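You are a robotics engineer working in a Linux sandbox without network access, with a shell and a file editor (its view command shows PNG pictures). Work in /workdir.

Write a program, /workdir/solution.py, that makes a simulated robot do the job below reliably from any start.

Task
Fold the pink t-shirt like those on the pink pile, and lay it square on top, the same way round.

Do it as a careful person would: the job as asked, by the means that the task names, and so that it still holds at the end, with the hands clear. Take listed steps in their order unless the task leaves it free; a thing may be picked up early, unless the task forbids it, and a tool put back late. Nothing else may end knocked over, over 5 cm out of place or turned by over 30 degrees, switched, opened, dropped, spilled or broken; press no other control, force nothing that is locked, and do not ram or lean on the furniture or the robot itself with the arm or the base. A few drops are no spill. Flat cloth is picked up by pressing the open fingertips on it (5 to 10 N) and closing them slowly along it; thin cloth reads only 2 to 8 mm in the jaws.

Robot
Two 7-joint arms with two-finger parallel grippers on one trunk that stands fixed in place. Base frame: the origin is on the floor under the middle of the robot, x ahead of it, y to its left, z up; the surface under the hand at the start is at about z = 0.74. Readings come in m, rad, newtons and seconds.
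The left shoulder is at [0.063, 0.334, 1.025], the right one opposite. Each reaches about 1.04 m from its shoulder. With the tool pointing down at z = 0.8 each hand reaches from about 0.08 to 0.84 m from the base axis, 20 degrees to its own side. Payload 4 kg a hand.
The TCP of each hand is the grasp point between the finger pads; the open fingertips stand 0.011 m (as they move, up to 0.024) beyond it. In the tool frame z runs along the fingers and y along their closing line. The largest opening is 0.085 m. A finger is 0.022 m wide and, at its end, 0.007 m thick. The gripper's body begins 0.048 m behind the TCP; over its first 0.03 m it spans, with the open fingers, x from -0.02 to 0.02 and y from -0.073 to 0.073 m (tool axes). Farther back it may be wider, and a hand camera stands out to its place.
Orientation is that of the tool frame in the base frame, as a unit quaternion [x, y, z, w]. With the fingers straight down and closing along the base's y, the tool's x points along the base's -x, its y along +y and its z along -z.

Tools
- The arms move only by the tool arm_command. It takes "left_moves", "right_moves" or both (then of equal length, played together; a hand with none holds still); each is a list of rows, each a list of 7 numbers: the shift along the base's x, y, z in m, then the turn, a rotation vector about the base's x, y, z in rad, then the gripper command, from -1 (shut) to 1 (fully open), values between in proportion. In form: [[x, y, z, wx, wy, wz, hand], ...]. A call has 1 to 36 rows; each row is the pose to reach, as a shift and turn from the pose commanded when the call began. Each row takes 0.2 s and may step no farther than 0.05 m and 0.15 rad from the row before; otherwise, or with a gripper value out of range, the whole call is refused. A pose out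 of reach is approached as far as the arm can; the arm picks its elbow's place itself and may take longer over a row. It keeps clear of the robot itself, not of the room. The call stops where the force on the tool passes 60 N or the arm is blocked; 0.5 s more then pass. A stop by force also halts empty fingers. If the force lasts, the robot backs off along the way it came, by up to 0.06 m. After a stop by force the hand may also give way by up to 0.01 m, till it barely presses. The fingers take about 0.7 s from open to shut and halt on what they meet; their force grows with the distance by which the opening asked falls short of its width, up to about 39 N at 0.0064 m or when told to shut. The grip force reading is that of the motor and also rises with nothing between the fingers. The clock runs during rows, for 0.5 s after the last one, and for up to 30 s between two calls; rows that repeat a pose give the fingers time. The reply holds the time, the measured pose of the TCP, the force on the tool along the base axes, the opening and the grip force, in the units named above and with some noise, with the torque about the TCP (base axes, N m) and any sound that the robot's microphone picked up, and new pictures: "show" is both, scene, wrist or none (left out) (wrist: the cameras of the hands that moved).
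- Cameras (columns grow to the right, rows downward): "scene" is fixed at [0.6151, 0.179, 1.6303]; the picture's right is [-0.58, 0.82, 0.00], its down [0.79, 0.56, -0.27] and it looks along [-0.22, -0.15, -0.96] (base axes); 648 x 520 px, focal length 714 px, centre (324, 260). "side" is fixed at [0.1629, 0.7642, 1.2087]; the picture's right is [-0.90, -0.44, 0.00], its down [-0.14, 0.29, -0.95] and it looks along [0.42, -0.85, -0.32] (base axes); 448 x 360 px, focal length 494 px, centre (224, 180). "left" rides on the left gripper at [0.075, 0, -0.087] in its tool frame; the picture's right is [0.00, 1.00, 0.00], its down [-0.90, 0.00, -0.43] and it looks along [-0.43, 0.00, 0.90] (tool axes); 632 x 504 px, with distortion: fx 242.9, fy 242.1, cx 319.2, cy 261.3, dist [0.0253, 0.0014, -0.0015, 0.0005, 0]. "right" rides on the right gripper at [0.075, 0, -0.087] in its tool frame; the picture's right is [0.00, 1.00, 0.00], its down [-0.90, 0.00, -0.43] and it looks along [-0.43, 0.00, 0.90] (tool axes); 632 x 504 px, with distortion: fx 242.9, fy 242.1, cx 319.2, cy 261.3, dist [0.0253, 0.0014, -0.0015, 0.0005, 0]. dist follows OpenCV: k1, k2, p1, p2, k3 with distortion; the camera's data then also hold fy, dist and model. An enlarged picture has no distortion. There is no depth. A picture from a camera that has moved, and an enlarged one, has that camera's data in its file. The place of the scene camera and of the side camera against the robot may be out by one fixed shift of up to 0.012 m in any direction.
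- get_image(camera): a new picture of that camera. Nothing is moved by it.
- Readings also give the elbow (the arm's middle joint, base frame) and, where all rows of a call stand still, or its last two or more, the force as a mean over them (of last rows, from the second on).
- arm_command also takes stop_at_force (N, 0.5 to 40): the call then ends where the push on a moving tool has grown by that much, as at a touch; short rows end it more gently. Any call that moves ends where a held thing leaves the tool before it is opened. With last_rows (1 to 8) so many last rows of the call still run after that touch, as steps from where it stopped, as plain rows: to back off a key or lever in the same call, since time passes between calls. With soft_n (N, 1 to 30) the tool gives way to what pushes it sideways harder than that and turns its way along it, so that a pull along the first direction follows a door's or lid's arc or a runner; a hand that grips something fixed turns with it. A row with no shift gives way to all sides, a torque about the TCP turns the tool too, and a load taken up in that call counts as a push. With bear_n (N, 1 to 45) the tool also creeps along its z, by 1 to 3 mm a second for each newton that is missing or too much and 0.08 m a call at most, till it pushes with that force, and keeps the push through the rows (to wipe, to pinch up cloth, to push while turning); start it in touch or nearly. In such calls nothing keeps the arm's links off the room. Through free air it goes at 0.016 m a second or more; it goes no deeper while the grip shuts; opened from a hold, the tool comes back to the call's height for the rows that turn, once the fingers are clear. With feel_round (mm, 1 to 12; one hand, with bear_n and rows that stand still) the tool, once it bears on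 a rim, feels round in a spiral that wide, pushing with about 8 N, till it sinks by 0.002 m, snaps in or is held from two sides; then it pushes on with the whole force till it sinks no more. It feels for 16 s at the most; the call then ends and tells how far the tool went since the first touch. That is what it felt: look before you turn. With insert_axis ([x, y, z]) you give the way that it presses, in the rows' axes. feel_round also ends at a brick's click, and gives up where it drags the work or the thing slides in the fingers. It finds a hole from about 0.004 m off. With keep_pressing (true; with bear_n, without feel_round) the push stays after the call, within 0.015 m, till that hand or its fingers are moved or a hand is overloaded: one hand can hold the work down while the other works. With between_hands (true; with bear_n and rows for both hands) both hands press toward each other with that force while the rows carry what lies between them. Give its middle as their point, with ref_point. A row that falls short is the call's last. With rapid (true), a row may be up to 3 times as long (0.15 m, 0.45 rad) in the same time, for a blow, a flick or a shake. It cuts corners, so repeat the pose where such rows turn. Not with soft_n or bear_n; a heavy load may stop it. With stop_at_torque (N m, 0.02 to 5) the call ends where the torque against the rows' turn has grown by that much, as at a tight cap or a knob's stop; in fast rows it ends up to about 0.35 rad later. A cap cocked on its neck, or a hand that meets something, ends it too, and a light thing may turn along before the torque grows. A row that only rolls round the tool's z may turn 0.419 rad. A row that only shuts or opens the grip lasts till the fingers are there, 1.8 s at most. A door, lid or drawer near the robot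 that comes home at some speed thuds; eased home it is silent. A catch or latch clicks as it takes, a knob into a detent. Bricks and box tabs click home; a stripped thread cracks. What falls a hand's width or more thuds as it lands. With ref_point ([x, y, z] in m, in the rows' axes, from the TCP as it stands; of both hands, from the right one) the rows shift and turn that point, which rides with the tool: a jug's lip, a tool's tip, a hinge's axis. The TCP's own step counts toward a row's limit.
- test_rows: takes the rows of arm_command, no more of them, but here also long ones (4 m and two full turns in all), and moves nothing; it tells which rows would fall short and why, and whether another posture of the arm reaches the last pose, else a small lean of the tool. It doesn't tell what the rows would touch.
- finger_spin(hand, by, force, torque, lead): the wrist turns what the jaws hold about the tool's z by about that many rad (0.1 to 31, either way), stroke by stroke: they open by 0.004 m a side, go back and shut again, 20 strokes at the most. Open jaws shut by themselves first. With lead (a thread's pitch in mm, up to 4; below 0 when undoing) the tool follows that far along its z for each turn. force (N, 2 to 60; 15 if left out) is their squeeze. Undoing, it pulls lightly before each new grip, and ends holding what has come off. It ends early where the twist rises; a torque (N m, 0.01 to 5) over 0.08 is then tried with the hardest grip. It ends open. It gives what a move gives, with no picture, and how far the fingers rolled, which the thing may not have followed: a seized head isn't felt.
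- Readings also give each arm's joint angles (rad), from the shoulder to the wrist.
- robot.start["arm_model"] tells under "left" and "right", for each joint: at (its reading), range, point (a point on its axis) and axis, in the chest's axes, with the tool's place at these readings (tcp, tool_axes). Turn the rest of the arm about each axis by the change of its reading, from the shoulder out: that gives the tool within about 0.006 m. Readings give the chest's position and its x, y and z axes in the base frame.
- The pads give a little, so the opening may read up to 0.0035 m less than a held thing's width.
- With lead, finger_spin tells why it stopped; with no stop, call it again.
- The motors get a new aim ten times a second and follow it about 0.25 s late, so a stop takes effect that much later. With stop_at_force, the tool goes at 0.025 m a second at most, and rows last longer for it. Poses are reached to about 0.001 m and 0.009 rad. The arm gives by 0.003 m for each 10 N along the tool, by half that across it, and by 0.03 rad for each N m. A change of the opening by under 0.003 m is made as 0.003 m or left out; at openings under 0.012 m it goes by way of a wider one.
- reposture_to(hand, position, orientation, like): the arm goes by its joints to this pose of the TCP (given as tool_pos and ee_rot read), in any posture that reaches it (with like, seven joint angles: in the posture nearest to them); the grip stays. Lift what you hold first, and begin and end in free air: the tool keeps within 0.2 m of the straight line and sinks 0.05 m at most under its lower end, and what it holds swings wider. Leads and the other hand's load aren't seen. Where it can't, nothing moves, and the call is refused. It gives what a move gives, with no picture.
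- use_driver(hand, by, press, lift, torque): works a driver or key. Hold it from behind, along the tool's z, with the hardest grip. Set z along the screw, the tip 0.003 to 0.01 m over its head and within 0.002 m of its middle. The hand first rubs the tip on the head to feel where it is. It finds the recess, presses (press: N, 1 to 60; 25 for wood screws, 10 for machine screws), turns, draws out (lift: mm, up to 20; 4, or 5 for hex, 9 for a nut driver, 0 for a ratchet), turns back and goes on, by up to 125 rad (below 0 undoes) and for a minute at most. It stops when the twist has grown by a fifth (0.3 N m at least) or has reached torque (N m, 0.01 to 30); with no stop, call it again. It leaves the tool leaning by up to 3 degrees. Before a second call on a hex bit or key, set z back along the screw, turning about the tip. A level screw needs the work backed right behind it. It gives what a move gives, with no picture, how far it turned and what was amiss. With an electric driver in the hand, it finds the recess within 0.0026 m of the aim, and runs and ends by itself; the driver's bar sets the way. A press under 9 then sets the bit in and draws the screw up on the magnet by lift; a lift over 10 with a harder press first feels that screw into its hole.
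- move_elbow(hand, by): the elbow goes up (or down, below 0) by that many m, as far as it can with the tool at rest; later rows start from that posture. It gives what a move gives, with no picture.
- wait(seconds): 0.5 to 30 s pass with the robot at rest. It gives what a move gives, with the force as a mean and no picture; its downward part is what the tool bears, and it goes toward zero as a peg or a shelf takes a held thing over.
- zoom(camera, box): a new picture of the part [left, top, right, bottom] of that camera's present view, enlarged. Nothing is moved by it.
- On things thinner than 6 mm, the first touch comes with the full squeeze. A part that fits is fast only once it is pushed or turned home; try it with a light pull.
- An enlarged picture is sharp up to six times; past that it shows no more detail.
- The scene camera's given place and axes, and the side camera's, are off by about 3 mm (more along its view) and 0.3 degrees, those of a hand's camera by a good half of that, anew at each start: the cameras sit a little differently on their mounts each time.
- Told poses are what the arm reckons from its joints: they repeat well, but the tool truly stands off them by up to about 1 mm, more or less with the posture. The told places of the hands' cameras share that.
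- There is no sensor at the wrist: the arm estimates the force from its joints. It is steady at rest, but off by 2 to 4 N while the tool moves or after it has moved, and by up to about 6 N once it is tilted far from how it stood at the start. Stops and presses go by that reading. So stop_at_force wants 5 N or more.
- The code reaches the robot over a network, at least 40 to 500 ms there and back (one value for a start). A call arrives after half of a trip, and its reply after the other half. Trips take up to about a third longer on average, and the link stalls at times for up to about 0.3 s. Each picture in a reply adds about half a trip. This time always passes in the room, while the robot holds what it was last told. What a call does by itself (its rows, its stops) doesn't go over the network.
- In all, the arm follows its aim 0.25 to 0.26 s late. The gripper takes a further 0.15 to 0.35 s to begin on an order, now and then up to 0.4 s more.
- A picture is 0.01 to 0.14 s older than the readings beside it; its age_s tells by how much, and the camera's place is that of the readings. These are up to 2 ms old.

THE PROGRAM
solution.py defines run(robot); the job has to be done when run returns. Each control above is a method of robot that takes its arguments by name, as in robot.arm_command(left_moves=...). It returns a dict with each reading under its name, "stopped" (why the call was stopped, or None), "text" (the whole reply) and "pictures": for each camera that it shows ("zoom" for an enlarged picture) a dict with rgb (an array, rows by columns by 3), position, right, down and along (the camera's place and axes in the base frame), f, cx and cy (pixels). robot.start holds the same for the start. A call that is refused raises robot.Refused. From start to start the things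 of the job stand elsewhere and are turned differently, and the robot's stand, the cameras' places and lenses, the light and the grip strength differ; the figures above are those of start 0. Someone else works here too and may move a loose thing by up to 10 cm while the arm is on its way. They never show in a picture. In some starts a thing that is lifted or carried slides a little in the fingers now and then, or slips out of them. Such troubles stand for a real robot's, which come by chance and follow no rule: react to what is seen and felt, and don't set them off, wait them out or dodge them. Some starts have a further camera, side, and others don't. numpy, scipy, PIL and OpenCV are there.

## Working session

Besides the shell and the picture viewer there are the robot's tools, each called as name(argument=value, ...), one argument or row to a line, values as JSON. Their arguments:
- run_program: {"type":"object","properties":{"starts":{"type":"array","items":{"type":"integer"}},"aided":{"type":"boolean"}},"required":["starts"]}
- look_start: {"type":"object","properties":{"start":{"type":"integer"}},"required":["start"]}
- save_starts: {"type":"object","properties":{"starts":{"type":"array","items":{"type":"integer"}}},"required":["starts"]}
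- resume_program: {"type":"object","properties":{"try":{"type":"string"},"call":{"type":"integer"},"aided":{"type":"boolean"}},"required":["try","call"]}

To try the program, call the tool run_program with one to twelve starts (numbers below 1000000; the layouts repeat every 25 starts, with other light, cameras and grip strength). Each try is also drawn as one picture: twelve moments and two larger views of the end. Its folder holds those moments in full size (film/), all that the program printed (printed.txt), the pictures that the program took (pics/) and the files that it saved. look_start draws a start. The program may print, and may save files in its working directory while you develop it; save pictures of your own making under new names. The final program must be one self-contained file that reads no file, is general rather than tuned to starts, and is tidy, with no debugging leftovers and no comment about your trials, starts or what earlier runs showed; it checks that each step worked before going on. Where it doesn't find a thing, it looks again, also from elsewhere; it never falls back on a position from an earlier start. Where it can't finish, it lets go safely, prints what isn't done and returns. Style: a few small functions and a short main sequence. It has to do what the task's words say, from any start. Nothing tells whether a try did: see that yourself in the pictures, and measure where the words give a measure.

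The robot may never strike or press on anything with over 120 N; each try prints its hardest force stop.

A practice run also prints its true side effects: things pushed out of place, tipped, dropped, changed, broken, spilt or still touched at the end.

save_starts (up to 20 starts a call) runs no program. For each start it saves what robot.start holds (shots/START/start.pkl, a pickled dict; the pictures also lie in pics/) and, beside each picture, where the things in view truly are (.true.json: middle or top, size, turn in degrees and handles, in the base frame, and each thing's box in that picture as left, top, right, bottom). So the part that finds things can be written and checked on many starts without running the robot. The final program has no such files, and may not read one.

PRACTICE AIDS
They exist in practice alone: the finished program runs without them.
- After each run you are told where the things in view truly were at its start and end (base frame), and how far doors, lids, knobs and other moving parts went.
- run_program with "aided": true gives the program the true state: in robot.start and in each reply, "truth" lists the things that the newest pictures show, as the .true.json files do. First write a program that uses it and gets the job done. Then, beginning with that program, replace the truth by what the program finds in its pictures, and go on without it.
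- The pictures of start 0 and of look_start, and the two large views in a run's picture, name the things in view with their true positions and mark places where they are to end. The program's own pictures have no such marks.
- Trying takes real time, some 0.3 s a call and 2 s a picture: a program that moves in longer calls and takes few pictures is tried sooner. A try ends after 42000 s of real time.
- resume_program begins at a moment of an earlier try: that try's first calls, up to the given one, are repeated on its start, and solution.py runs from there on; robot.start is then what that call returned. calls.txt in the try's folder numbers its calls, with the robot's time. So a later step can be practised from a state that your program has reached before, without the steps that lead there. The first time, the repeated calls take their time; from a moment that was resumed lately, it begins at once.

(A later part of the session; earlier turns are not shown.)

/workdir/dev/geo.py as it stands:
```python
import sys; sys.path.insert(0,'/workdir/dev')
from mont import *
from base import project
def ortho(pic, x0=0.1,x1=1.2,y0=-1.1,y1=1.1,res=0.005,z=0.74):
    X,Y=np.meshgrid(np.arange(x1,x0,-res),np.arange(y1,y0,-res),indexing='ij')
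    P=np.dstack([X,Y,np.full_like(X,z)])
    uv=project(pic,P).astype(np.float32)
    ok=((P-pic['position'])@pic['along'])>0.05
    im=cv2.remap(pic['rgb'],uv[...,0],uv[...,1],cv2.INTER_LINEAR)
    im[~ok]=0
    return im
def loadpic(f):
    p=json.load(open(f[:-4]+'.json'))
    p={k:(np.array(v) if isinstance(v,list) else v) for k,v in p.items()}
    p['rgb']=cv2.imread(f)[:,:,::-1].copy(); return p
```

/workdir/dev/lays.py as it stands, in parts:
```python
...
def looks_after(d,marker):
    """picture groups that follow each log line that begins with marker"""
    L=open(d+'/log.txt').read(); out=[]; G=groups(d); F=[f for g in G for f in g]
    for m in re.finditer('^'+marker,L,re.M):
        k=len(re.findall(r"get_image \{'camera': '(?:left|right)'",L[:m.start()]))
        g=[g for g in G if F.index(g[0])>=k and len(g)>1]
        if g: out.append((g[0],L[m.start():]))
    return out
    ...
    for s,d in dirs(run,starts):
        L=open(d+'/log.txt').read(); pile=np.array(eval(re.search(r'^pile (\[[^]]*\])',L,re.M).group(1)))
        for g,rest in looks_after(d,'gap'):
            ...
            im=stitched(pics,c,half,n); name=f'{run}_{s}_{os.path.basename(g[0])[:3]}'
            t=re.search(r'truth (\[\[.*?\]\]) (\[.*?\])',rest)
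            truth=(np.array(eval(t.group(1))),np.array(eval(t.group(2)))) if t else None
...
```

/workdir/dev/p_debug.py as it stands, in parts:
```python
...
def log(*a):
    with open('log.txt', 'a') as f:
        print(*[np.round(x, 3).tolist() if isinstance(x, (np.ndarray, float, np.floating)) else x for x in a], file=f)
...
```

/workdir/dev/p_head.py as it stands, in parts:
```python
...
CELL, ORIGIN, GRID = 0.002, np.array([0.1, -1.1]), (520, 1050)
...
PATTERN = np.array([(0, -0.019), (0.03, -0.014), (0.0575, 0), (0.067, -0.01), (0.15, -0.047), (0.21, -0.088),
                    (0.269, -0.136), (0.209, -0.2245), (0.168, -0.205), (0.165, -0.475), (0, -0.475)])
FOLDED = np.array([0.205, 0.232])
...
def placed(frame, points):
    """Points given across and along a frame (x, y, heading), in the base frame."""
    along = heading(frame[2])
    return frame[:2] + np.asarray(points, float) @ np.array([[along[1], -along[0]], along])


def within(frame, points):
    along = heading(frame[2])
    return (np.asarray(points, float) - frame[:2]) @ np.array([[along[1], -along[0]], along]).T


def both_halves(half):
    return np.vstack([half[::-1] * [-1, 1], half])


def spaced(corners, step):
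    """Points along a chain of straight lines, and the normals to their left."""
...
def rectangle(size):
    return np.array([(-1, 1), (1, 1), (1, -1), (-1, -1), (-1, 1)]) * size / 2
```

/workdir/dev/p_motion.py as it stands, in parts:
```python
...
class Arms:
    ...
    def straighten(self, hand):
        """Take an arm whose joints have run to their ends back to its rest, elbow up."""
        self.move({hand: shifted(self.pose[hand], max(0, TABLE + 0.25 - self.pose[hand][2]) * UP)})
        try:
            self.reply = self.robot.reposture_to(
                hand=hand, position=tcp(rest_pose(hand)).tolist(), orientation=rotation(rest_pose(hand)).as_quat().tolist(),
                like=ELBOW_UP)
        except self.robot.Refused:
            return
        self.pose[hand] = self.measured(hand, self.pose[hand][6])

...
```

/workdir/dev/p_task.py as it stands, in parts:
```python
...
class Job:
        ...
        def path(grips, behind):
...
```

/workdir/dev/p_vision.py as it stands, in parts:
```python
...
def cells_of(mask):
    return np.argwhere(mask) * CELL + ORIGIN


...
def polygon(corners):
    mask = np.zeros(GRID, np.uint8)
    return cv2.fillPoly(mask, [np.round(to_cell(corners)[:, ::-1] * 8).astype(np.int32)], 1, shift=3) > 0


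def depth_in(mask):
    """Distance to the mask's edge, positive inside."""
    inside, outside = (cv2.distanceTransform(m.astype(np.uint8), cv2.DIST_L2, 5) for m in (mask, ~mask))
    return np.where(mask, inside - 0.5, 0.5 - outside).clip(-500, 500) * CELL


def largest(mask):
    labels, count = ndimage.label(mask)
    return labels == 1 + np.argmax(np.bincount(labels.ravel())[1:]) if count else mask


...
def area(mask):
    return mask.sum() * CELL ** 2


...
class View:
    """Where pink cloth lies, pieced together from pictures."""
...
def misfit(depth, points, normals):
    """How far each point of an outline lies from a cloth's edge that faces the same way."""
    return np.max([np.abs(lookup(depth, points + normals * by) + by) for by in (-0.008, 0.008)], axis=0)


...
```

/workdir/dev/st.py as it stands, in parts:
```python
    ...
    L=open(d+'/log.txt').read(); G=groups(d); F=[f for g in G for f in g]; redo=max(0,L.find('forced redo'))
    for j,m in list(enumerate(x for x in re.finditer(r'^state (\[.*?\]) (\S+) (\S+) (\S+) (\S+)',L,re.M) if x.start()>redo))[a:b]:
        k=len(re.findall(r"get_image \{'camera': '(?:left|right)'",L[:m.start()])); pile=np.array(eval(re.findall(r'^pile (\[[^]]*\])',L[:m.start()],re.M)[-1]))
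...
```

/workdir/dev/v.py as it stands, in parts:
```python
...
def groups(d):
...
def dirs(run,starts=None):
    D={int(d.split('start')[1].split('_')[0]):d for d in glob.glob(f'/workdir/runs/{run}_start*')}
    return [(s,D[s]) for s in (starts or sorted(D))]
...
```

View /workdir/tmp/a.png

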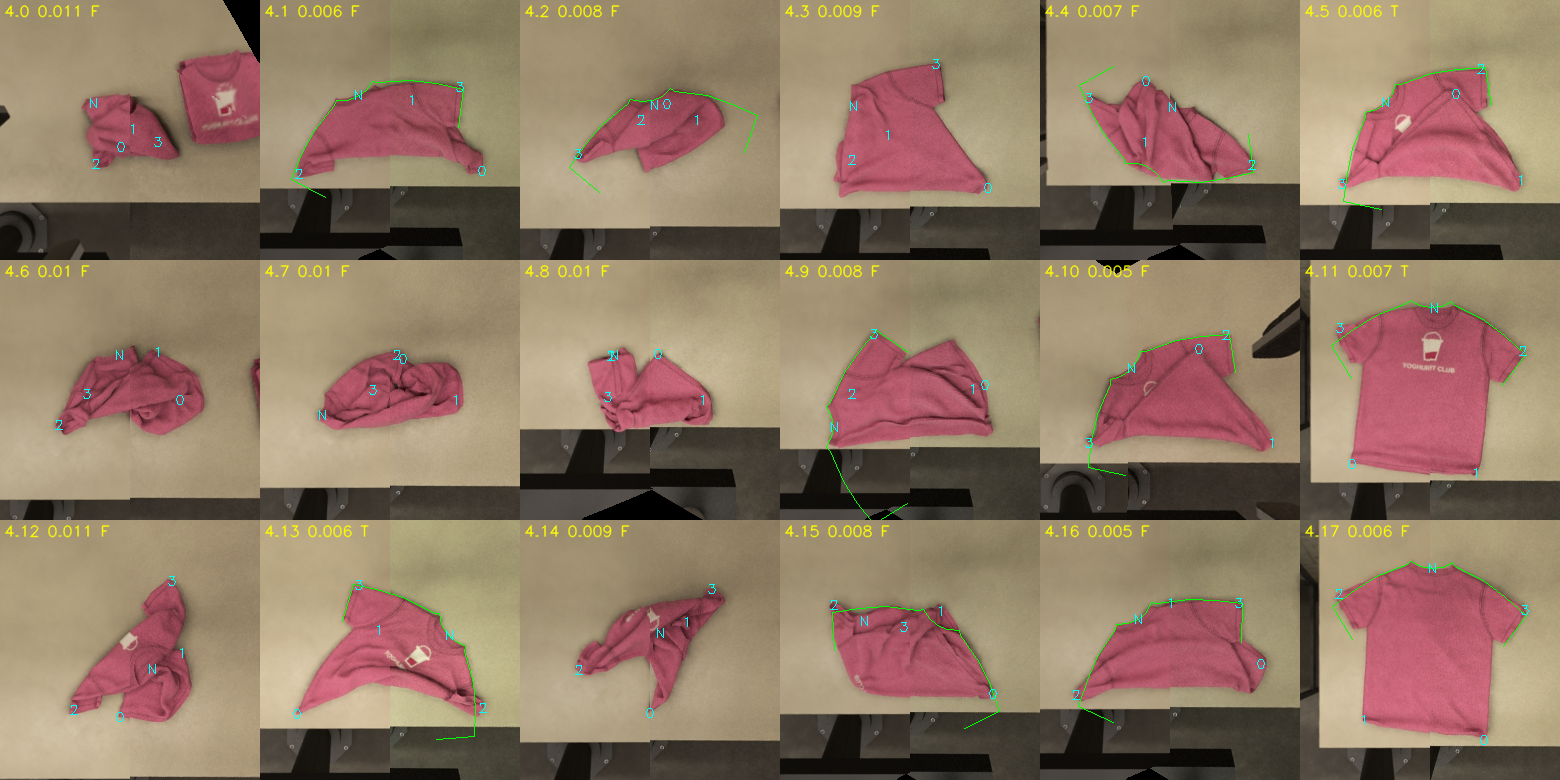

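```bash
cd /workdir && grep -n "truth \[[0-9.]*, [-0-9.]*, [0-9.]*\] \|^pile\|^plan\|^shoulder\|^hem\|^side\|^swing\|^stack\|^middle\|^gap\|^state" runs/015_start7/log.txt | cut -c1-170; sed -n 45,80p runs/015_start7/log.txt | grep -v truth | cut -c1-260
```

```text
11:   truth [0.453, -0.207, 0.771] -106.0
12:   truth [0.463, -0.207, 0.75] -108.0
14:pile [0.455, -0.209, -0.291, 0.772] table [0.234, -0.496] [1.034, 0.804]
18:state [0.534, 0.249, -0.403] 0.011 0.036 0.0 False
19:middle [0.6, 0.14] tip [0.334, 0.285] 2.466 0.284
33:gap 0.47
50:state [0.687, 0.242, -0.155] 0.009 0.075 0.0 False
51:middle [0.6, 0.14] tip [0.72, 0.107] -0.88 -1.0
65:gap 0.464
73:   truth [0.439, -0.221, 0.771] -94.0
74:   truth [0.452, -0.215, 0.75] -102.0
79:pile [0.444, -0.217, -0.193, 0.772]
80:state [0.621, 0.308, 0.728] 0.005 0.109 0.0 True
81:middle [0.54, 0.14] tip [0.685, 0.031] -1.134 -1.0
95:gap 0.463
103:   truth [0.435, -0.233, 0.771] -87.0
104:   truth [0.445, -0.221, 0.75] -94.0
106:state [0.616, 0.317, 0.789] 0.005 0.112 0.0 False
107:plan 0.35899999737739563 [0.748, 0.18, 0.0] ('left', 'right')
108:shoulder hang [-0.189, -0.09] turn -0.783
120:hem [[0.139, -0.339], [-0.153, -0.293]]
131:state [0.732, 0.166, -0.045] 0.005 0.166 0.524 False
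132:plan 0.2770000100135803 [0.748, 0.18, 0.0] ('left', 'right')
133:shoulder hang [-0.189, -0.09] turn 0.049
145:hem [[0.157, -0.337], [-0.141, -0.331]]
156:state [0.753, 0.164, -0.045] 0.005 0.174 1.0 False
157:side 1 [[0.263, -0.124], [0.25, -0.149], [0.125, -0.476], [0.18, -0.451], [0.183, -0.406]]
170:side -1 [[-0.262, -0.124], [-0.247, -0.149], [-0.125, -0.472], [-0.161, -0.447], [-0.165, -0.402]]
199:swing 1.6 0 [6.9, 7.4, 6.3, 6.9, 9.3, 8.5, 6.8, 8.8, 10.0, 3.3, 3.2, 4.0, 2.2, 2.6, 3.0, 3.6, 4.1, 4.1]
215:pile [0.442, -0.231, 0.0, 0.772]
219:stack 1.536
234:   truth [0.428, -0.234, 0.771] -87.0
235:   truth [0.439, -0.223, 0.75] -95.0
#33 get_image {'camera': 'left'}
#34 get_image {'camera': 'right'}
#35 t=68.3 real=1100 rows=5 rapid | l:[0.5837, 0.2503, 1.1636] F[-0.1, 0.9, -0.6] w0.0851 e[0.28, 0.34, 1.38] q [0.0, 0.6, -0.4, 0.8, 0.2, 1.8, -0.1] | r:[0.4197, -0.6206, 1.1034] F[-0.6, -1.4, -0.5] w0.0851 e[0.23, -0.37, 1.41] q [-0.2, 0.4, 0.8, 1.2, -0.3, 1
#36 get_image {'camera': 'left'}
#37 get_image {'camera': 'right'}
state [0.687, 0.242, -0.155] 0.009 0.075 0.0 False
middle [0.6, 0.14] tip [0.72, 0.107] -0.88 -1.0
#38 t=70.3 real=1103 rows=1 rapid | r:[0.4206, -0.6198, 1.1034] F[-0.9, -1.8, 0.1] w0.0851 e[0.23, -0.37, 1.41] q [-0.2, 0.4, 0.8, 1.2, -0.3, 1.6, 0.3] 
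#39 t=71.9 real=1104 rows=4 rapid | l:[0.7207, 0.1073, 0.8451] F[1.2, -1.1, 1.5] w0.04 e[0.44, 0.24, 1.18] q [0.2, 1.2, -0.4, 0.5, 0.4, 1.5, 0.4] 
#40 t=73.3 real=1113 rows=3 | l:[0.721, 0.1067, 0.7709] F[-0.2, 0.1, 0.9] w0.04 e[0.45, 0.25, 1.16] q [0.2, 1.3, -0.4, 0.6, 0.4, 1.3, 0.4] 
#41 t=75.4 real=1169 rows=3 bear_n | l:[0.7202, 0.1058, 0.7667] F[-0.8, -0.2, 6.7] w0.0028 e[0.45, 0.25, 1.16] q [0.2, 1.3, -0.4, 0.6, 0.4, 1.3, 0.4] 
#42 t=78.0 real=1228 rows=9 rapid | l:[0.6379, 0.0016, 1.3049] F[-0.3, 0.4, -1.6] w0.0028 e[0.27, 0.31, 1.39] q [0.1, 0.5, -0.8, 0.6, 0.3, 1.3, 1.2] 
#43 t=83.0 real=1350 rows=17 | l:[0.5754, 0.5648, 0.8914] F[1.7, 1.1, 0.3] w0.0028 e[0.28, 0.54, 1.31] q [-0.7, 0.8, -0.6, 1.3, 0.5, 1.2, 2.0] | r:[0.5479, 0.07, 1.163] F[-1.5, 0.4, 0.4] w0.0851 e[0.25, -0.15, 1.36] q [0.8, 0.7, 0.3, 0.6, -0.2, 1.7, 0.1] 
#44 get_image {'camera': 'right'}
far end [0.658, 0.104] [-0.285, 0.958]
#45 t=85.0 real=1397 rows=4 rapid | r:[0.6562, 0.1245, 0.8486] F[1.7, 1.3, -0.1] w0.0396 e[0.34, -0.07, 1.2] q [0.8, 1.1, 0.4, 0.6, -0.3, 1.2, -0.3] 
#46 t=87.1 real=1443 rows=3 | r:[0.6555, 0.1241, 0.7711] F[0.4, 0.5, -0.4] w0.0396 e[0.34, -0.06, 1.17] q [0.8, 1.2, 0.4, 0.7, -0.3, 1.1, -0.3] 
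#47 t=93.3 real=1596 rows=3 bear_n | r:[0.6593, 0.1264, 0.7678] F[-0.8, 1.3, 6.5] w0.0048 e[0.35, -0.06, 1.17] q [0.8, 1.2, 0.3, 0.7, -0.3, 1.1, -0.3] 
#48 t=95.4 real=1650 rows=6 rapid | l:[0.6974, 0.3707, 1.0614] F[2.3, 0.0, 0.9] w0.0028 e[0.36, 0.41, 1.31] q [-0.2, 0.8, -0.7, 0.6, 0.5, 1.7, 2.0] | r:[0.6945, -0.0974, 1.0572] F[-1.4, 0.3, -2.0] w0.0048 e[0.34, -0.2, 1.31] q [0.4, 0.8, 0.3, 0.6, -0.3, 1.6, -
gap 0.464
#49 t=98.3 real=1713 rows=4 rapid | l:[0.7505, 0.3724, 1.1188] F[-0.6, -2.3, 0.0] w0.0028 e[0.33, 0.42, 1.34] q [-0.3, 0.7, -0.7, 0.7, 0.6, 1.4, 1.9] | r:[0.7501, -0.0975, 1.1213] F[-1.5, 1.0, -0.6] w0.0044 e[0.33, -0.25, 1.33] q [0.3, 0.7, 0.2, 0.7, -0.4, 1.3
#50 t=102.6 real=1819 rows=14 | l:[0.3802, 0.3727, 0.7728] F[0.7, -0.8, 1.7] w0.0028 e[0.27, 0.45, 1.37] q [-0.5, 0.6, -0.5, 2.3, 0.8, 0.4, 1.5] | r:[0.3862, -0.088, 0.7848] F[9.9, 0.0, 17.0] w0.0044 e[0.23, -0.15, 1.36] q [0.8, 0.6, 0.3, 2.0, -0.3, 0.5, -0.2]
#51 t=105.8 real=1905 rows=1 | l:[0.3795, 0.373, 0.7727] F[0.0, -0.7, -0.1] w0.0347 e[0.27, 0.45, 1.37] q [-0.5, 0.6, -0.5, 2.3, 0.8, 0.4, 1.5] | r:[0.3851, -0.0881, 0.7852] F[0.7, -0.3, -0.9] w0.0357 e[0.23, -0.15, 1.36] q [0.8, 0.6, 0.3, 2.0, -0.3, 0.5, -0.2
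#52 t=107.8 real=1936 rows=2 | l:[0.3791, 0.3725, 0.8535] F[-0.3, 0.7, 0.3] w0.0347 e[0.19, 0.46, 1.4] q [-0.7, 0.5, -0.8, 2.2, 0.5, 0.7, 1.7] | r:[0.3784, -0.0897, 0.8551] F[-0.6, -0.4, -0.3] w0.0357 e[0.19, -0.18, 1.4] q [0.9, 0.5, 0.4, 2.0, -0.2, 0.7, -0.3]
#53 t=110.3 real=1937 rows=7 rapid | l:[0.5989, 0.3207, 1.1212] F[1.0, 0.2, -0.9] w0.0851 e[0.3, 0.4, 1.36] q [-0.2, 0.6, -0.7, 0.8, 0.4, 1.8, 1.3] | r:[0.5834, -0.0493, 1.1243] F[-0.7, -0.1, -1.1] w0.0849 e[0.32, -0.23, 1.34] q [0.4, 0.7, -0.3, 0.5, 0.2, 1.8,
#54 get_image {'camera': 'left'}
#55 get_image {'camera': 'right'}
#56 t=114.5 real=1942 rows=9 rapid | l:[0.4203, 0.6204, 1.1005] F[-0.8, 0.7, -0.2] w0.0851 e[0.16, 0.44, 1.42] q [-0.8, 0.4, -0.2, 1.2, 0.1, 1.6, 0.0] | r:[0.4556, -0.2085, 1.0644] F[0.7, 0.3, -1.2] w0.0849 e[0.17, -0.31, 1.43] q [0.2, 0.3, -0.1, 1.5, 0.0, 1.4
#57 get_image {'camera': 'right'}
#58 get_image {'camera': 'left'}
pile [0.444, -0.217, -0.193, 0.772]
state [0.621, 0.308, 0.728] 0.005 0.109 0.0 True
```

```bash
cd /workdir && cat > dev/widths.py <<'EOF'
"""python3 dev/widths.py RUN : edges (mm) of the strip after the side folds and of the shirt on the pile"""
from lays import *
run=sys.argv[1]; starts=[int(s) for s in sys.argv[2].split(',')] if len(sys.argv)>2 and sys.argv[2] else None
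def prof(mask,f,vs):
    c=within(f,cells_of(mask)); return ' '.join('%4d..%3d(%3d)'%(a*1000,b*1000,(b-a)*1000+2) for v in vs for r in [c[np.abs(c[:,1]-v)<.003,0]] for a,b in [(r.min(),r.max()) if len(r) else (0,0)])
for s,d in dirs(run,starts):
    L=open(d+'/log.txt').read(); G=groups(d); F=[f for g in G for f in g]
    n=lambda m:len(re.findall(r"get_image \{'camera': '(?:left|right)'",L[:m.start()]))
    pile=lambda m:np.array(eval(re.findall(r'^pile (\[[^]]*\])',L[:m.start()],re.M)[-1]))
    m=list(re.finditer(r'^frame (\[[^]]*\])',L,re.M))[-1]; g=[g for g in G if F.index(g[0])<n(m)][-1]
    a=prof(largest(View([loadpic(f) for f in g],.75,pile(m)).cloth),np.array(eval(m.group(1))),(-.06,-.15,-.235,-.33,-.43))
    m=list(re.finditer('^check',L,re.M))[-1]; f=pile(m)
    p=min((loadpic(x) for x in F[n(m)-2:n(m)]),key=lambda p:np.linalg.norm(p['position'][:2]-f[:2]))
    print('%3d'%s,a,'|',prof(largest(View([p],f[3]+.015).cloth&polygon(placed(f,rectangle(FOLDED+.2)))),f,(.08,0,-.09)))
EOF
python3 dev/widths.py 015
```

```text
  0  -86.. 93(182)  -87.. 91(180)  -85.. 94(182)  -85.. 94(182)  -81.. 90(174) | -106.. 99(208)  -96.. 96(195)  -90.. 89(181)
  1  -87.. 96(186)  -88.. 93(184)  -86.. 87(176)  -85.. 88(176)  -78.. 85(166) | -107..105(215)  -98..103(203)  -89.. 96(188)
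  2  -94.. 93(190)  -90.. 91(184)  -91.. 92(186)  -89.. 92(184)  -83.. 93(178) | -105..112(220)  -98..104(205)  -89.. 92(184)
  4  -91.. 98(192)  -92.. 96(190)  -91.. 96(190)  -90.. 96(188)  -86..100(188) | -126..125(253) -110..115(228)  -88..100(190)
  5  -74..100(176)  -75.. 92(170)  -76.. 89(168)  -75.. 90(168)  -73.. 85(160) | -114.. 96(212) -109.. 98(210)  -95.. 91(188)
  7  -87.. 96(186)  -90.. 83(176)  -90.. 91(184)  -85.. 94(182)  -80.. 99(182) | -102..119(223) -102..109(213)  -98.. 97(197)
  9  -88.. 93(184)  -88.. 93(184)  -88.. 95(186)  -88.. 97(188)  -84.. 96(182) | -106.. 99(207)  -98..100(200)  -88.. 96(187)
 10  -87.. 93(182)  -86.. 82(170)  -78.. 87(168)  -75.. 88(166)  -79.. 83(164) | -125..109(236) -109.. 99(210)  -94.. 92(188)
 13  -89.. 92(184)  -86.. 89(178)  -84.. 89(176)  -85.. 92(180)  -80.. 91(174) | -106.. 99(208)  -97.. 99(199)  -87.. 91(181)
 21  -56.. 93(152)  -62.. 89(154)  -68.. 93(164)  -70.. 93(166)  -75.. 91(168) | -108.. 96(207)  -95..100(197)  -84.. 95(182)
 22  -87.. 93(183)  -85.. 89(176)  -85.. 89(176)  -83.. 89(174)  -80.. 90(172) | -102..111(216)  -94..101(198)  -83.. 93(179)
 24  -90.. 99(192)  -91.. 94(188)  -91.. 90(184)  -94.. 91(188)  -87.. 86(176) | -101..124(227)  -95..112(209)  -87.. 98(187)
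```

```bash
cd /workdir && cat > dev/states.py <<'EOF'
"""cache every 'state' look: mask, print mask, logged frame, truth"""
from lays import *
out=pickle.load(open('/workdir/cache/states.pkl','rb')) if os.path.exists('/workdir/cache/states.pkl') else {}
for run in sys.argv[1:]:
  for s,d in dirs(run,None):
    L=open(d+'/log.txt').read(); G=groups(d); F=[f for g in G for f in g]
    for j,m in enumerate(re.finditer(r'^state (\[.*?\]) (\S+) (\S+) (\S+) (\S+)',L,re.M)):
        if (run,s,j) in out: continue
        k=len(re.findall(r"get_image \{'camera': '(?:left|right)'",L[:m.start()])); pile=np.array(eval(re.findall(r'^pile (\[[^]]*\])',L[:m.start()],re.M)[-1]))
        g=[g for g in G if F.index(g[0])<k][-1]; v=View([loadpic(f) for f in g],.745,pile); mk=largest(v.cloth)
        t=re.findall(r'truth (\[\[.*?\]\]) (\[.*?\])',L[:m.start()])
        if not t or abs(area(mk)-float(m.group(3)))>.004: continue
        nxt=re.search(r'^(middle|plan|side)',L[m.end():],re.M)
        out[run,s,j]=dict(mask=np.packbits(mk),printed=np.packbits(v.printed&mk),frame=np.array(eval(m.group(1))),err=float(m.group(2)),own=np.array(eval(t[-1][0])),neck=np.array(eval(t[-1][1])),files=g,next=nxt and nxt.group(1))
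pickle.dump(out,open('/workdir/cache/states.pkl','wb')); print(len(out))
EOF
time python3 dev/states.py 010 011 014 015
```

```text
Traceback (most recent call last):
  File "/workdir/dev/states.py", line 12, in <module>
    if not t or abs(area(mk)-float(m.group(3)))>.004: continue
                             ~~~~~^^^^^^^^^^^^
ValueError: could not convert string to float: '[0.881,'

real	0m0.626s
user	0m0.614s
sys	0m0.151s
```

```bash
cd /workdir && grep -h "^state" runs/010_start0/log.txt runs/011_start0/log.txt runs/014_start0/log.txt | head -12; time python3 dev/states.py 014 015
```

```text
state [0.596, -0.012, -0.918] 0.013 [0.881, 0.048] [0.693, 0.0] [0.118, 0.0] [0.0, 0.0] False
state [0.66, 0.236, 0.759] 0.008 [1.0, 1.0] [0.6, 0.987] [0.0, 0.603] [0.0, 0.39] False
state [0.953, 0.114, -0.014] 0.008 [1.0, 1.0] [0.76, 0.773] [1.0, 1.0] [1.0, 1.0] False
state [0.839, 0.103, -0.038] 0.007 [1.0, 1.0] [0.747, 0.787] [1.0, 1.0] [1.0, 1.0] False
state [0.615, -0.032, -2.394] 0.011 0.036 0.0 False
state [0.636, 0.2, 0.61] 0.004 0.105 0.0 False
state [0.851, 0.102, -0.094] 0.005 0.173 1.0 False
state [0.615, -0.031, -2.395] 0.011 0.036 0.0 False
state [0.655, 0.236, 0.753] 0.003 0.115 0.134 False
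state [0.855, 0.119, 0.012] 0.005 0.179 1.0 False
state [0.507, 0.295, 2.655] 0.01 0.044 0.0 False
state [0.592, 0.307, 0.728] 0.009 0.101 0.0 False
168
real	0m16.404s
user	0m16.486s
sys	0m0.892s
```

```bash
cd /workdir && python3 dev/states.py 011 && cat > dev/valid.py <<'EOF'
from lays import *
S=pickle.load(open('/workdir/cache/states.pkl','rb')); rows=[]
un=lambda b:np.unpackbits(b)[:GRID[0]*GRID[1]].reshape(GRID).astype(bool)
def mis(depth,frame,corners):
    p,n=spaced(corners,0.004); return np.minimum(misfit(depth,placed(frame,p),placed(frame,n)-frame[:2]),.015).mean()
for k,s in S.items():
    if s['err']>.009: continue
    m=un(s['mask']); f=s['frame']; d=depth_in(m); neck=within(f,s['neck'][:2]); sl=within(f,s['own'][2:,:2])
    ok=np.linalg.norm(neck-(0,-.02))<.035
    half=[mis(d,f,PATTERN[3:6]*(sg,1) if sg>0 else (PATTERN[3:6]*(sg,1))[::-1]) for sg in (1,-1)]
    yoke=polygon(placed(f,both_halves(np.vstack([PATTERN[:6],(.17,-.14),(0,-.14)]))))
    above=polygon(placed(f,both_halves(np.vstack([PATTERN[:7]+(0,.012),(.269,.1),(0,.1)]))))
    rows.append((ok,k,s['err'],area(m),mis(d,f,both_halves(PATTERN[:4])),*half,mis(d,f,both_halves(PATTERN[:6])),area(yoke&m)/area(yoke),area(above&m)*1e4,area(un(s['printed']))*1e4,s['next'],neck))
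for r in sorted(rows,key=lambda r:(r[0],r[7])):
    if r[3]<.15: print(int(r[0]),r[1],'err %.3f area %.3f collar %.4f sides %.4f %.4f top %.4f yoke %.2f above %.0f print %.0f'%r[2:11],r[11],np.round(r[12],2))
EOF
python3 dev/valid.py
```

```text
203
0 ('015', 4, 4) err 0.007 area 0.073 collar 0.0104 sides 0.0019 0.0037 top 0.0052 yoke 0.97 above 3 print 0 middle [ 0.01 -0.2 ]
0 ('015', 4, 15) err 0.008 area 0.088 collar 0.0123 sides 0.0021 0.0052 top 0.0064 yoke 0.98 above 27 print 2 middle [-0.18 -0.11]
0 ('015', 4, 14) err 0.009 area 0.051 collar 0.0064 sides 0.0024 0.0114 top 0.0067 yoke 0.62 above 0 print 1 middle [ 0.11 -0.12]
0 ('014', 13, 14) err 0.009 area 0.085 collar 0.0080 sides 0.0026 0.0131 top 0.0079 yoke 0.98 above 33 print 6 middle [ 0.25 -0.1 ]
0 ('014', 5, 7) err 0.009 area 0.057 collar 0.0138 sides 0.0062 0.0047 top 0.0081 yoke 0.86 above 40 print 0 middle [ 0.04 -0.01]
0 ('014', 22, 4) err 0.009 area 0.071 collar 0.0133 sides 0.0024 0.0097 top 0.0083 yoke 0.91 above 26 print 0 middle [ 0.05 -0.02]
0 ('014', 22, 6) err 0.009 area 0.100 collar 0.0080 sides 0.0022 0.0150 top 0.0084 yoke 0.66 above 15 print 0 middle [ 0.09 -0.22]
0 ('014', 22, 11) err 0.009 area 0.091 collar 0.0079 sides 0.0123 0.0051 top 0.0084 yoke 0.84 above 1 print 0 middle [-0.   -0.17]
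0 ('014', 0, 4) err 0.009 area 0.101 collar 0.0104 sides 0.0033 0.0122 top 0.0086 yoke 0.85 above 2 print 0 middle [ 0.13 -0.17]
0 ('014', 13, 3) err 0.009 area 0.043 collar 0.0089 sides 0.0024 0.0150 top 0.0088 yoke 0.50 above 0 print 5 middle [ 0.12 -0.2 ]
0 ('014', 5, 9) err 0.008 area 0.121 collar 0.0129 sides 0.0122 0.0025 top 0.0091 yoke 0.99 above 109 print 0 middle [-0.01 -0.06]
0 ('014', 22, 8) err 0.009 area 0.077 collar 0.0090 sides 0.0037 0.0150 top 0.0093 yoke 0.71 above 0 print 2 middle [-0.05 -0.06]
0 ('014', 24, 5) err 0.009 area 0.089 collar 0.0144 sides 0.0131 0.0011 top 0.0094 yoke 1.00 above 91 print 2 middle [ 0.19 -0.09]
0 ('014', 13, 7) err 0.009 area 0.123 collar 0.0120 sides 0.0146 0.0019 top 0.0094 yoke 0.79 above 22 print 0 middle [-0.02 -0.24]
0 ('014', 9, 5) err 0.009 area 0.135 collar 0.0135 sides 0.0021 0.0131 top 0.0095 yoke 0.88 above 110 print 0 middle [-0.06 -0.12]
0 ('014', 13, 10) err 0.009 area 0.129 collar 0.0124 sides 0.0142 0.0021 top 0.0095 yoke 0.81 above 28 print 0 middle [ 0.01 -0.24]
0 ('014', 24, 7) err 0.009 area 0.129 collar 0.0121 sides 0.0141 0.0025 top 0.0095 yoke 0.82 above 29 print 0 middle [ 0.   -0.25]
0 ('014', 13, 15) err 0.009 area 0.098 collar 0.0130 sides 0.0019 0.0141 top 0.0096 yoke 0.95 above 138 print 0 middle [-0.14  0.07]
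0 ('015', 7, 1) err 0.009 area 0.075 collar 0.0133 sides 0.0123 0.0039 top 0.0098 yoke 0.98 above 108 print 0 middle [-0.11 -0.08]
0 ('014', 13, 22) err 0.009 area 0.135 collar 0.0120 sides 0.0142 0.0033 top 0.0098 yoke 0.81 above 25 print 0 middle [ 0.02 -0.27]
0 ('014', 13, 20) err 0.008 area 0.127 collar 0.0130 sides 0.0036 0.0132 top 0.0098 yoke 0.85 above 32 print 0 middle [ 0.01 -0.22]
0 ('014', 7, 5) err 0.009 area 0.127 collar 0.0133 sides 0.0138 0.0041 top 0.0103 yoke 0.84 above 40 print 0 middle [ 0.03 -0.24]
0 ('014', 7, 9) err 0.008 area 0.136 collar 0.0139 sides 0.0066 0.0109 top 0.0104 yoke 0.92 above 36 print 0 middle [-0.05 -0.25]
0 ('014', 13, 17) err 0.008 area 0.127 collar 0.0135 sides 0.0046 0.0139 top 0.0106 yoke 0.84 above 39 print 0 middle [ 0.02 -0.21]
0 ('014', 22, 14) err 0.009 area 0.133 collar 0.0142 sides 0.0139 0.0041 top 0.0106 yoke 0.99 above 167 print 0 middle [-0.03 -0.08]
0 ('014', 22, 16) err 0.009 area 0.137 collar 0.0146 sides 0.0139 0.0041 top 0.0108 yoke 1.00 above 166 print 0 middle [-0.03 -0.07]
1 ('014', 24, 6) err 0.004 area 0.105 collar 0.0029 sides 0.0011 0.0013 top 0.0017 yoke 0.98 above 0 print 20 plan [ 0.   -0.01]
1 ('015', 1, 1) err 0.003 area 0.108 collar 0.0030 sides 0.0018 0.0010 top 0.0019 yoke 0.98 above 0 print 0 plan [-0.   -0.01]
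1 ('014', 9, 6) err 0.005 area 0.107 collar 0.0024 sides 0.0015 0.0023 top 0.0021 yoke 0.98 above 3 print 0 plan [-0.   -0.01]
1 ('014', 18, 4) err 0.005 area 0.108 collar 0.0020 sides 0.0019 0.0025 top 0.0021 yoke 0.98 above 1 print 0 plan [-0.   -0.02]
1 ('015', 9, 1) err 0.003 area 0.109 collar 0.0036 sides 0.0018 0.0014 top 0.0022 yoke 0.98 above 0 print 0 plan [-0.   -0.01]
1 ('014', 1, 1) err 0.004 area 0.114 collar 0.0023 sides 0.0016 0.0027 top 0.0022 yoke 0.98 above 0 print 0 plan [-0.   -0.01]
1 ('011', 15, 1) err 0.004 area 0.106 collar 0.0033 sides 0.0018 0.0017 top 0.0022 yoke 0.98 above 0 print 0 plan [ 0.   -0.01]
1 ('011', 7, 1) err 0.004 area 0.109 collar 0.0032 sides 0.0009 0.0031 top 0.0024 yoke 0.98 above 0 print 0 plan [-0.   -0.01]
1 ('014', 13, 9) err 0.005 area 0.110 collar 0.0026 sides 0.0036 0.0013 top 0.0025 yoke 0.97 above 0 print 14 plan [ 0.   -0.02]
1 ('011', 1, 1) err 0.004 area 0.110 collar 0.0029 sides 0.0021 0.0026 top 0.0026 yoke 0.98 above 0 print 0 plan [-0.   -0.01]
1 ('014', 22, 15) err 0.004 area 0.123 collar 0.0025 sides 0.0026 0.0027 top 0.0026 yoke 0.97 above 0 print 20 plan [ 0.   -0.01]
1 ('011', 10, 1) err 0.004 area 0.110 collar 0.0049 sides 0.0019 0.0012 top 0.0026 yoke 0.98 above 0 print 0 plan [ 0.   -0.01]
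1 ('014', 2, 4) err 0.005 area 0.107 collar 0.0027 sides 0.0012 0.0040 top 0.0026 yoke 0.98 above 1 print 0 plan [ 0.   -0.02]
1 ('014', 4, 1) err 0.005 area 0.103 collar 0.0025 sides 0.0028 0.0026 top 0.0026 yoke 0.98 above 2 print 0 plan [-0.   -0.02]
1 ('014', 7, 8) err 0.005 area 0.134 collar 0.0025 sides 0.0032 0.0022 top 0.0026 yoke 0.97 above 3 print 30 plan [-0.   -0.02]
1 ('014', 18, 1) err 0.004 area 0.112 collar 0.0029 sides 0.0025 0.0026 top 0.0027 yoke 0.98 above 0 print 0 plan [-0.   -0.01]
1 ('015', 10, 1) err 0.004 area 0.111 collar 0.0026 sides 0.0018 0.0035 top 0.0027 yoke 0.97 above 0 print 0 plan [ 0.   -0.01]
1 ('015', 4, 16) err 0.005 area 0.097 collar 0.0027 sides 0.0044 0.0011 top 0.0027 yoke 0.97 above 4 print 0 plan [-0.   -0.02]
1 ('011', 3, 1) err 0.004 area 0.107 collar 0.0041 sides 0.0027 0.0016 top 0.0028 yoke 0.98 above 0 print 0 plan [ 0.   -0.01]
1 ('015', 2, 1) err 0.004 area 0.110 collar 0.0040 sides 0.0028 0.0016 top 0.0028 yoke 0.98 above 0 print 0 plan [-0.   -0.01]
1 ('014', 22, 10) err 0.005 area 0.097 collar 0.0037 sides 0.0015 0.0033 top 0.0028 yoke 0.98 above 0 print 7 plan [-0.   -0.01]
1 ('014', 7, 7) err 0.005 area 0.133 collar 0.0030 sides 0.0031 0.0024 top 0.0028 yoke 0.98 above 2 print 31 plan [-0.   -0.01]
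1 ('011', 5, 1) err 0.004 area 0.106 collar 0.0060 sides 0.0017 0.0010 top 0.0028 yoke 0.99 above 0 print 0 plan [ 0.01 -0.01]
1 ('014', 5, 8) err 0.005 area 0.116 collar 0.0029 sides 0.0036 0.0021 top 0.0028 yoke 0.97 above 0 print 21 plan [ 0.   -0.02]
1 ('014', 13, 21) err 0.005 area 0.123 collar 0.0024 sides 0.0024 0.0037 top 0.0028 yoke 0.98 above 1 print 37 plan [ 0.   -0.01]
1 ('015', 24, 1) err 0.004 area 0.109 collar 0.0032 sides 0.0041 0.0014 top 0.0029 yoke 0.98 above 0 print 0 plan [ 0.   -0.02]
1 ('014', 13, 1) err 0.004 area 0.108 collar 0.0050 sides 0.0027 0.0016 top 0.0030 yoke 0.98 above 0 print 0 plan [ 0.01 -0.01]
1 ('014', 9, 1) err 0.004 area 0.108 collar 0.0044 sides 0.0032 0.0016 top 0.0030 yoke 0.98 above 0 print 0 plan [-0.   -0.01]
1 ('014', 22, 5) err 0.005 area 0.107 collar 0.0061 sides 0.0020 0.0013 top 0.0031 yoke 0.98 above 0 print 26 plan [-0.01 -0.01]
1 ('011', 21, 1) err 0.005 area 0.105 collar 0.0024 sides 0.0032 0.0036 top 0.0031 yoke 0.96 above 0 print 0 plan [-0.   -0.02]
1 ('014', 7, 4) err 0.005 area 0.103 collar 0.0052 sides 0.0024 0.0019 top 0.0031 yoke 0.98 above 0 print 11 plan [-0.   -0.02]
1 ('015', 7, 3) err 0.005 area 0.112 collar 0.0051 sides 0.0016 0.0031 top 0.0032 yoke 0.98 above 0 print 0 plan [ 0.01 -0.01]
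1 ('014', 2, 1) err 0.004 area 0.106 collar 0.0056 sides 0.0028 0.0016 top 0.0033 yoke 0.98 above 0 print 0 plan [ 0.   -0.01]
1 ('011', 19, 1) err 0.004 area 0.105 collar 0.0060 sides 0.0022 0.0018 top 0.0033 yoke 0.98 above 0 print 0 plan [ 0.01 -0.01]
1 ('015', 4, 5) err 0.006 area 0.106 collar 0.0031 sides 0.0026 0.0043 top 0.0033 yoke 0.97 above 1 print 13 middle [ 0.   -0.01]
1 ('014', 9, 4) err 0.005 area 0.108 collar 0.0036 sides 0.0027 0.0038 top 0.0033 yoke 0.97 above 0 print 13 plan [-0.   -0.02]
1 ('011', 2, 1) err 0.005 area 0.106 collar 0.0050 sides 0.0022 0.0030 top 0.0034 yoke 0.98 above 0 print 0 plan [-0.   -0.01]
1 ('014', 0, 1) err 0.003 area 0.114 collar 0.0025 sides 0.0060 0.0018 top 0.0035 yoke 0.96 above 0 print 0 plan [-0.   -0.01]
1 ('014', 22, 13) err 0.005 area 0.124 collar 0.0033 sides 0.0040 0.0033 top 0.0035 yoke 0.96 above 2 print 33 plan [ 0.   -0.01]
1 ('015', 5, 1) err 0.005 area 0.109 collar 0.0064 sides 0.0017 0.0030 top 0.0036 yoke 0.98 above 0 print 0 plan [ 0.01 -0.01]
1 ('015', 4, 13) err 0.006 area 0.097 collar 0.0027 sides 0.0045 0.0037 top 0.0036 yoke 0.97 above 6 print 24 middle [ 0.01 -0.02]
1 ('015', 0, 1) err 0.003 area 0.113 collar 0.0023 sides 0.0052 0.0034 top 0.0036 yoke 0.96 above 0 print 0 plan [ 0.   -0.01]
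1 ('011', 12, 1) err 0.005 area 0.110 collar 0.0062 sides 0.0031 0.0024 top 0.0038 yoke 0.97 above 0 print 0 plan [ 0.01 -0.01]
1 ('015', 22, 1) err 0.005 area 0.109 collar 0.0068 sides 0.0020 0.0030 top 0.0039 yoke 0.98 above 0 print 0 plan [ 0.01 -0.01]
1 ('011', 0, 1) err 0.004 area 0.103 collar 0.0029 sides 0.0031 0.0055 top 0.0039 yoke 0.96 above 0 print 0 plan [ 0.   -0.01]
1 ('014', 11, 1) err 0.005 area 0.106 collar 0.0067 sides 0.0027 0.0026 top 0.0039 yoke 0.98 above 0 print 0 plan [ 0.   -0.01]
1 ('014', 5, 1) err 0.006 area 0.112 collar 0.0075 sides 0.0029 0.0018 top 0.0040 yoke 0.98 above 0 print 0 plan [ 0.01 -0.01]
1 ('014', 22, 17) err 0.006 area 0.103 collar 0.0041 sides 0.0013 0.0069 top 0.0041 yoke 0.95 above 3 print 7 plan [ 0.   -0.01]
1 ('014', 22, 1) err 0.005 area 0.106 collar 0.0079 sides 0.0029 0.0021 top 0.0042 yoke 0.98 above 1 print 0 plan [ 0.01 -0.01]
1 ('015', 4, 2) err 0.008 area 0.053 collar 0.0040 sides 0.0067 0.0022 top 0.0043 yoke 0.93 above 0 print 0 middle [-0.   -0.03]
1 ('014', 7, 10) err 0.006 area 0.107 collar 0.0035 sides 0.0013 0.0087 top 0.0045 yoke 0.92 above 0 print 20 None [ 0.   -0.01]
1 ('015', 7, 2) err 0.005 area 0.106 collar 0.0062 sides 0.0047 0.0029 top 0.0045 yoke 0.98 above 0 print 18 middle [ 0.   -0.01]
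1 ('014', 5, 10) err 0.006 area 0.099 collar 0.0059 sides 0.0026 0.0052 top 0.0046 yoke 0.92 above 1 print 9 None [ 0.01 -0.02]
1 ('015', 4, 1) err 0.006 area 0.084 collar 0.0057 sides 0.0066 0.0019 top 0.0047 yoke 0.96 above 0 print 0 middle [ 0.   -0.02]
1 ('014', 5, 4) err 0.007 area 0.073 collar 0.0096 sides 0.0039 0.0010 top 0.0047 yoke 0.98 above 13 print 0 plan [-0.   -0.01]
1 ('014', 1, 4) err 0.006 area 0.117 collar 0.0039 sides 0.0046 0.0057 top 0.0048 yoke 0.95 above 0 print 0 plan [-0.   -0.02]
1 ('014', 0, 5) err 0.004 area 0.108 collar 0.0038 sides 0.0057 0.0048 top 0.0048 yoke 0.94 above 0 print 0 plan [ 0.   -0.01]
1 ('015', 13, 1) err 0.006 area 0.109 collar 0.0106 sides 0.0015 0.0030 top 0.0049 yoke 0.99 above 4 print 0 plan [ 0.01 -0.  ]
1 ('014', 24, 11) err 0.007 area 0.069 collar 0.0059 sides 0.0046 0.0049 top 0.0051 yoke 0.91 above 3 print 12 plan [-0.01 -0.02]
1 ('014', 24, 12) err 0.007 area 0.066 collar 0.0075 sides 0.0066 0.0030 top 0.0056 yoke 0.89 above 8 print 9 plan [-0.01 -0.02]
1 ('014', 13, 6) err 0.007 area 0.108 collar 0.0044 sides 0.0094 0.0036 top 0.0058 yoke 0.96 above 7 print 28 plan [-0.   -0.02]
1 ('014', 5, 6) err 0.008 area 0.054 collar 0.0066 sides 0.0107 0.0012 top 0.0062 yoke 0.91 above 13 print 0 middle [ 0.   -0.02]
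1 ('011', 24, 1) err 0.005 area 0.108 collar 0.0061 sides 0.0100 0.0026 top 0.0063 yoke 0.88 above 0 print 0 plan [ 0.   -0.02]
1 ('014', 11, 5) err 0.007 area 0.091 collar 0.0077 sides 0.0084 0.0035 top 0.0065 yoke 0.80 above 3 print 15 None [ 0.   -0.02]
1 ('014', 11, 4) err 0.007 area 0.089 collar 0.0069 sides 0.0101 0.0027 top 0.0066 yoke 0.82 above 4 print 18 None [ 0.   -0.02]
1 ('014', 13, 4) err 0.008 area 0.099 collar 0.0063 sides 0.0017 0.0120 top 0.0067 yoke 0.72 above 0 print 24 middle [ 0.   -0.02]
1 ('015', 4, 9) err 0.008 area 0.104 collar 0.0041 sides 0.0011 0.0150 top 0.0068 yoke 0.64 above 0 print 0 middle [-0.   -0.02]
1 ('014', 5, 5) err 0.008 area 0.083 collar 0.0088 sides 0.0044 0.0091 top 0.0074 yoke 0.98 above 47 print 0 middle [ 0.   -0.02]
1 ('014', 13, 19) err 0.009 area 0.097 collar 0.0074 sides 0.0122 0.0029 top 0.0075 yoke 0.71 above 3 print 0 middle [-0.   -0.01]
1 ('014', 22, 7) err 0.009 area 0.085 collar 0.0073 sides 0.0124 0.0031 top 0.0076 yoke 0.87 above 48 print 8 middle [-0.01 -0.01]
1 ('014', 24, 8) err 0.009 area 0.070 collar 0.0052 sides 0.0118 0.0062 top 0.0078 yoke 0.82 above 100 print 19 middle [-0.01 -0.01]
1 ('014', 24, 1) err 0.006 area 0.097 collar 0.0130 sides 0.0097 0.0030 top 0.0085 yoke 0.88 above 3 print 0 plan [ 0.01 -0.  ]
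1 ('015', 4, 3) err 0.009 area 0.105 collar 0.0124 sides 0.0009 0.0150 top 0.0094 yoke 0.63 above 0 print 0 middle [ 0.02 -0.05]
```

```bash
cd /workdir && cat > dev/trans.py <<'EOF'
from lays import *
import collections
C=collections.defaultdict(list)
for run in sys.argv[1:]:
  for s,d in dirs(run,None):
    L=open(d+'/log.txt').read()
    for j,m in enumerate(re.finditer(r'^gap (\S+)',L,re.M)):
        rest=L[m.end():]; st=re.search(r'^state (\[.*?\]) (\S+) (\S+) (\S+) (\S+)',rest,re.M)
        if not st or 'setback' in rest[:st.start()].replace('setback the t-shirt would not',''): continue
        t=re.findall(r'truth (\[\[.*?\]\]) (\[.*?\])',rest[:st.start()]); h=re.findall(r'rows=1 \| l:(\[.*?\]).*\| r:(\[.*?\])',rest[:st.start()])
        if not t or not h: continue
        own=np.array([*eval(t[0][0]),eval(t[0][1])])[:,:2]
        who=[]
        for p in h[0]:
            dd=np.linalg.norm(own-eval(p)[:2],axis=1); who.append('0123N'[np.argmin(dd)] if dd.min()<.09 else '?')
        ok=float(st.group(2))<=.0075 and float(st.group(3))>.078
        C[''.join(who)].append((('F' if st.group(5)=='True' else 'B') if ok else '-')+('' if j==0 else "'"))
for k,v in sorted(C.items()): print(k,' '.join(v))
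EOF
python3 dev/trans.py 011 014 015
```

```text
02 F' F' F' -' F' F' F' F' F'
0? F'
0N -'
12 -'
13 B' B' -' B'
20 B B B B B B B B B B B B B B' B B B B -' B -' B B' B B -' B B -' B -' B B B B -' B' B B' B B B B B B
21 -'
23 -' -' -'
31 F' F' F' F' F' F' F' F' -' B' F'
?0 -'
?1 F' -' -' -'
?2 -' -' -'
?3 -' -' -'
?N -' -' -' -'
N1 -' -'
N2 -'
N? -'
```

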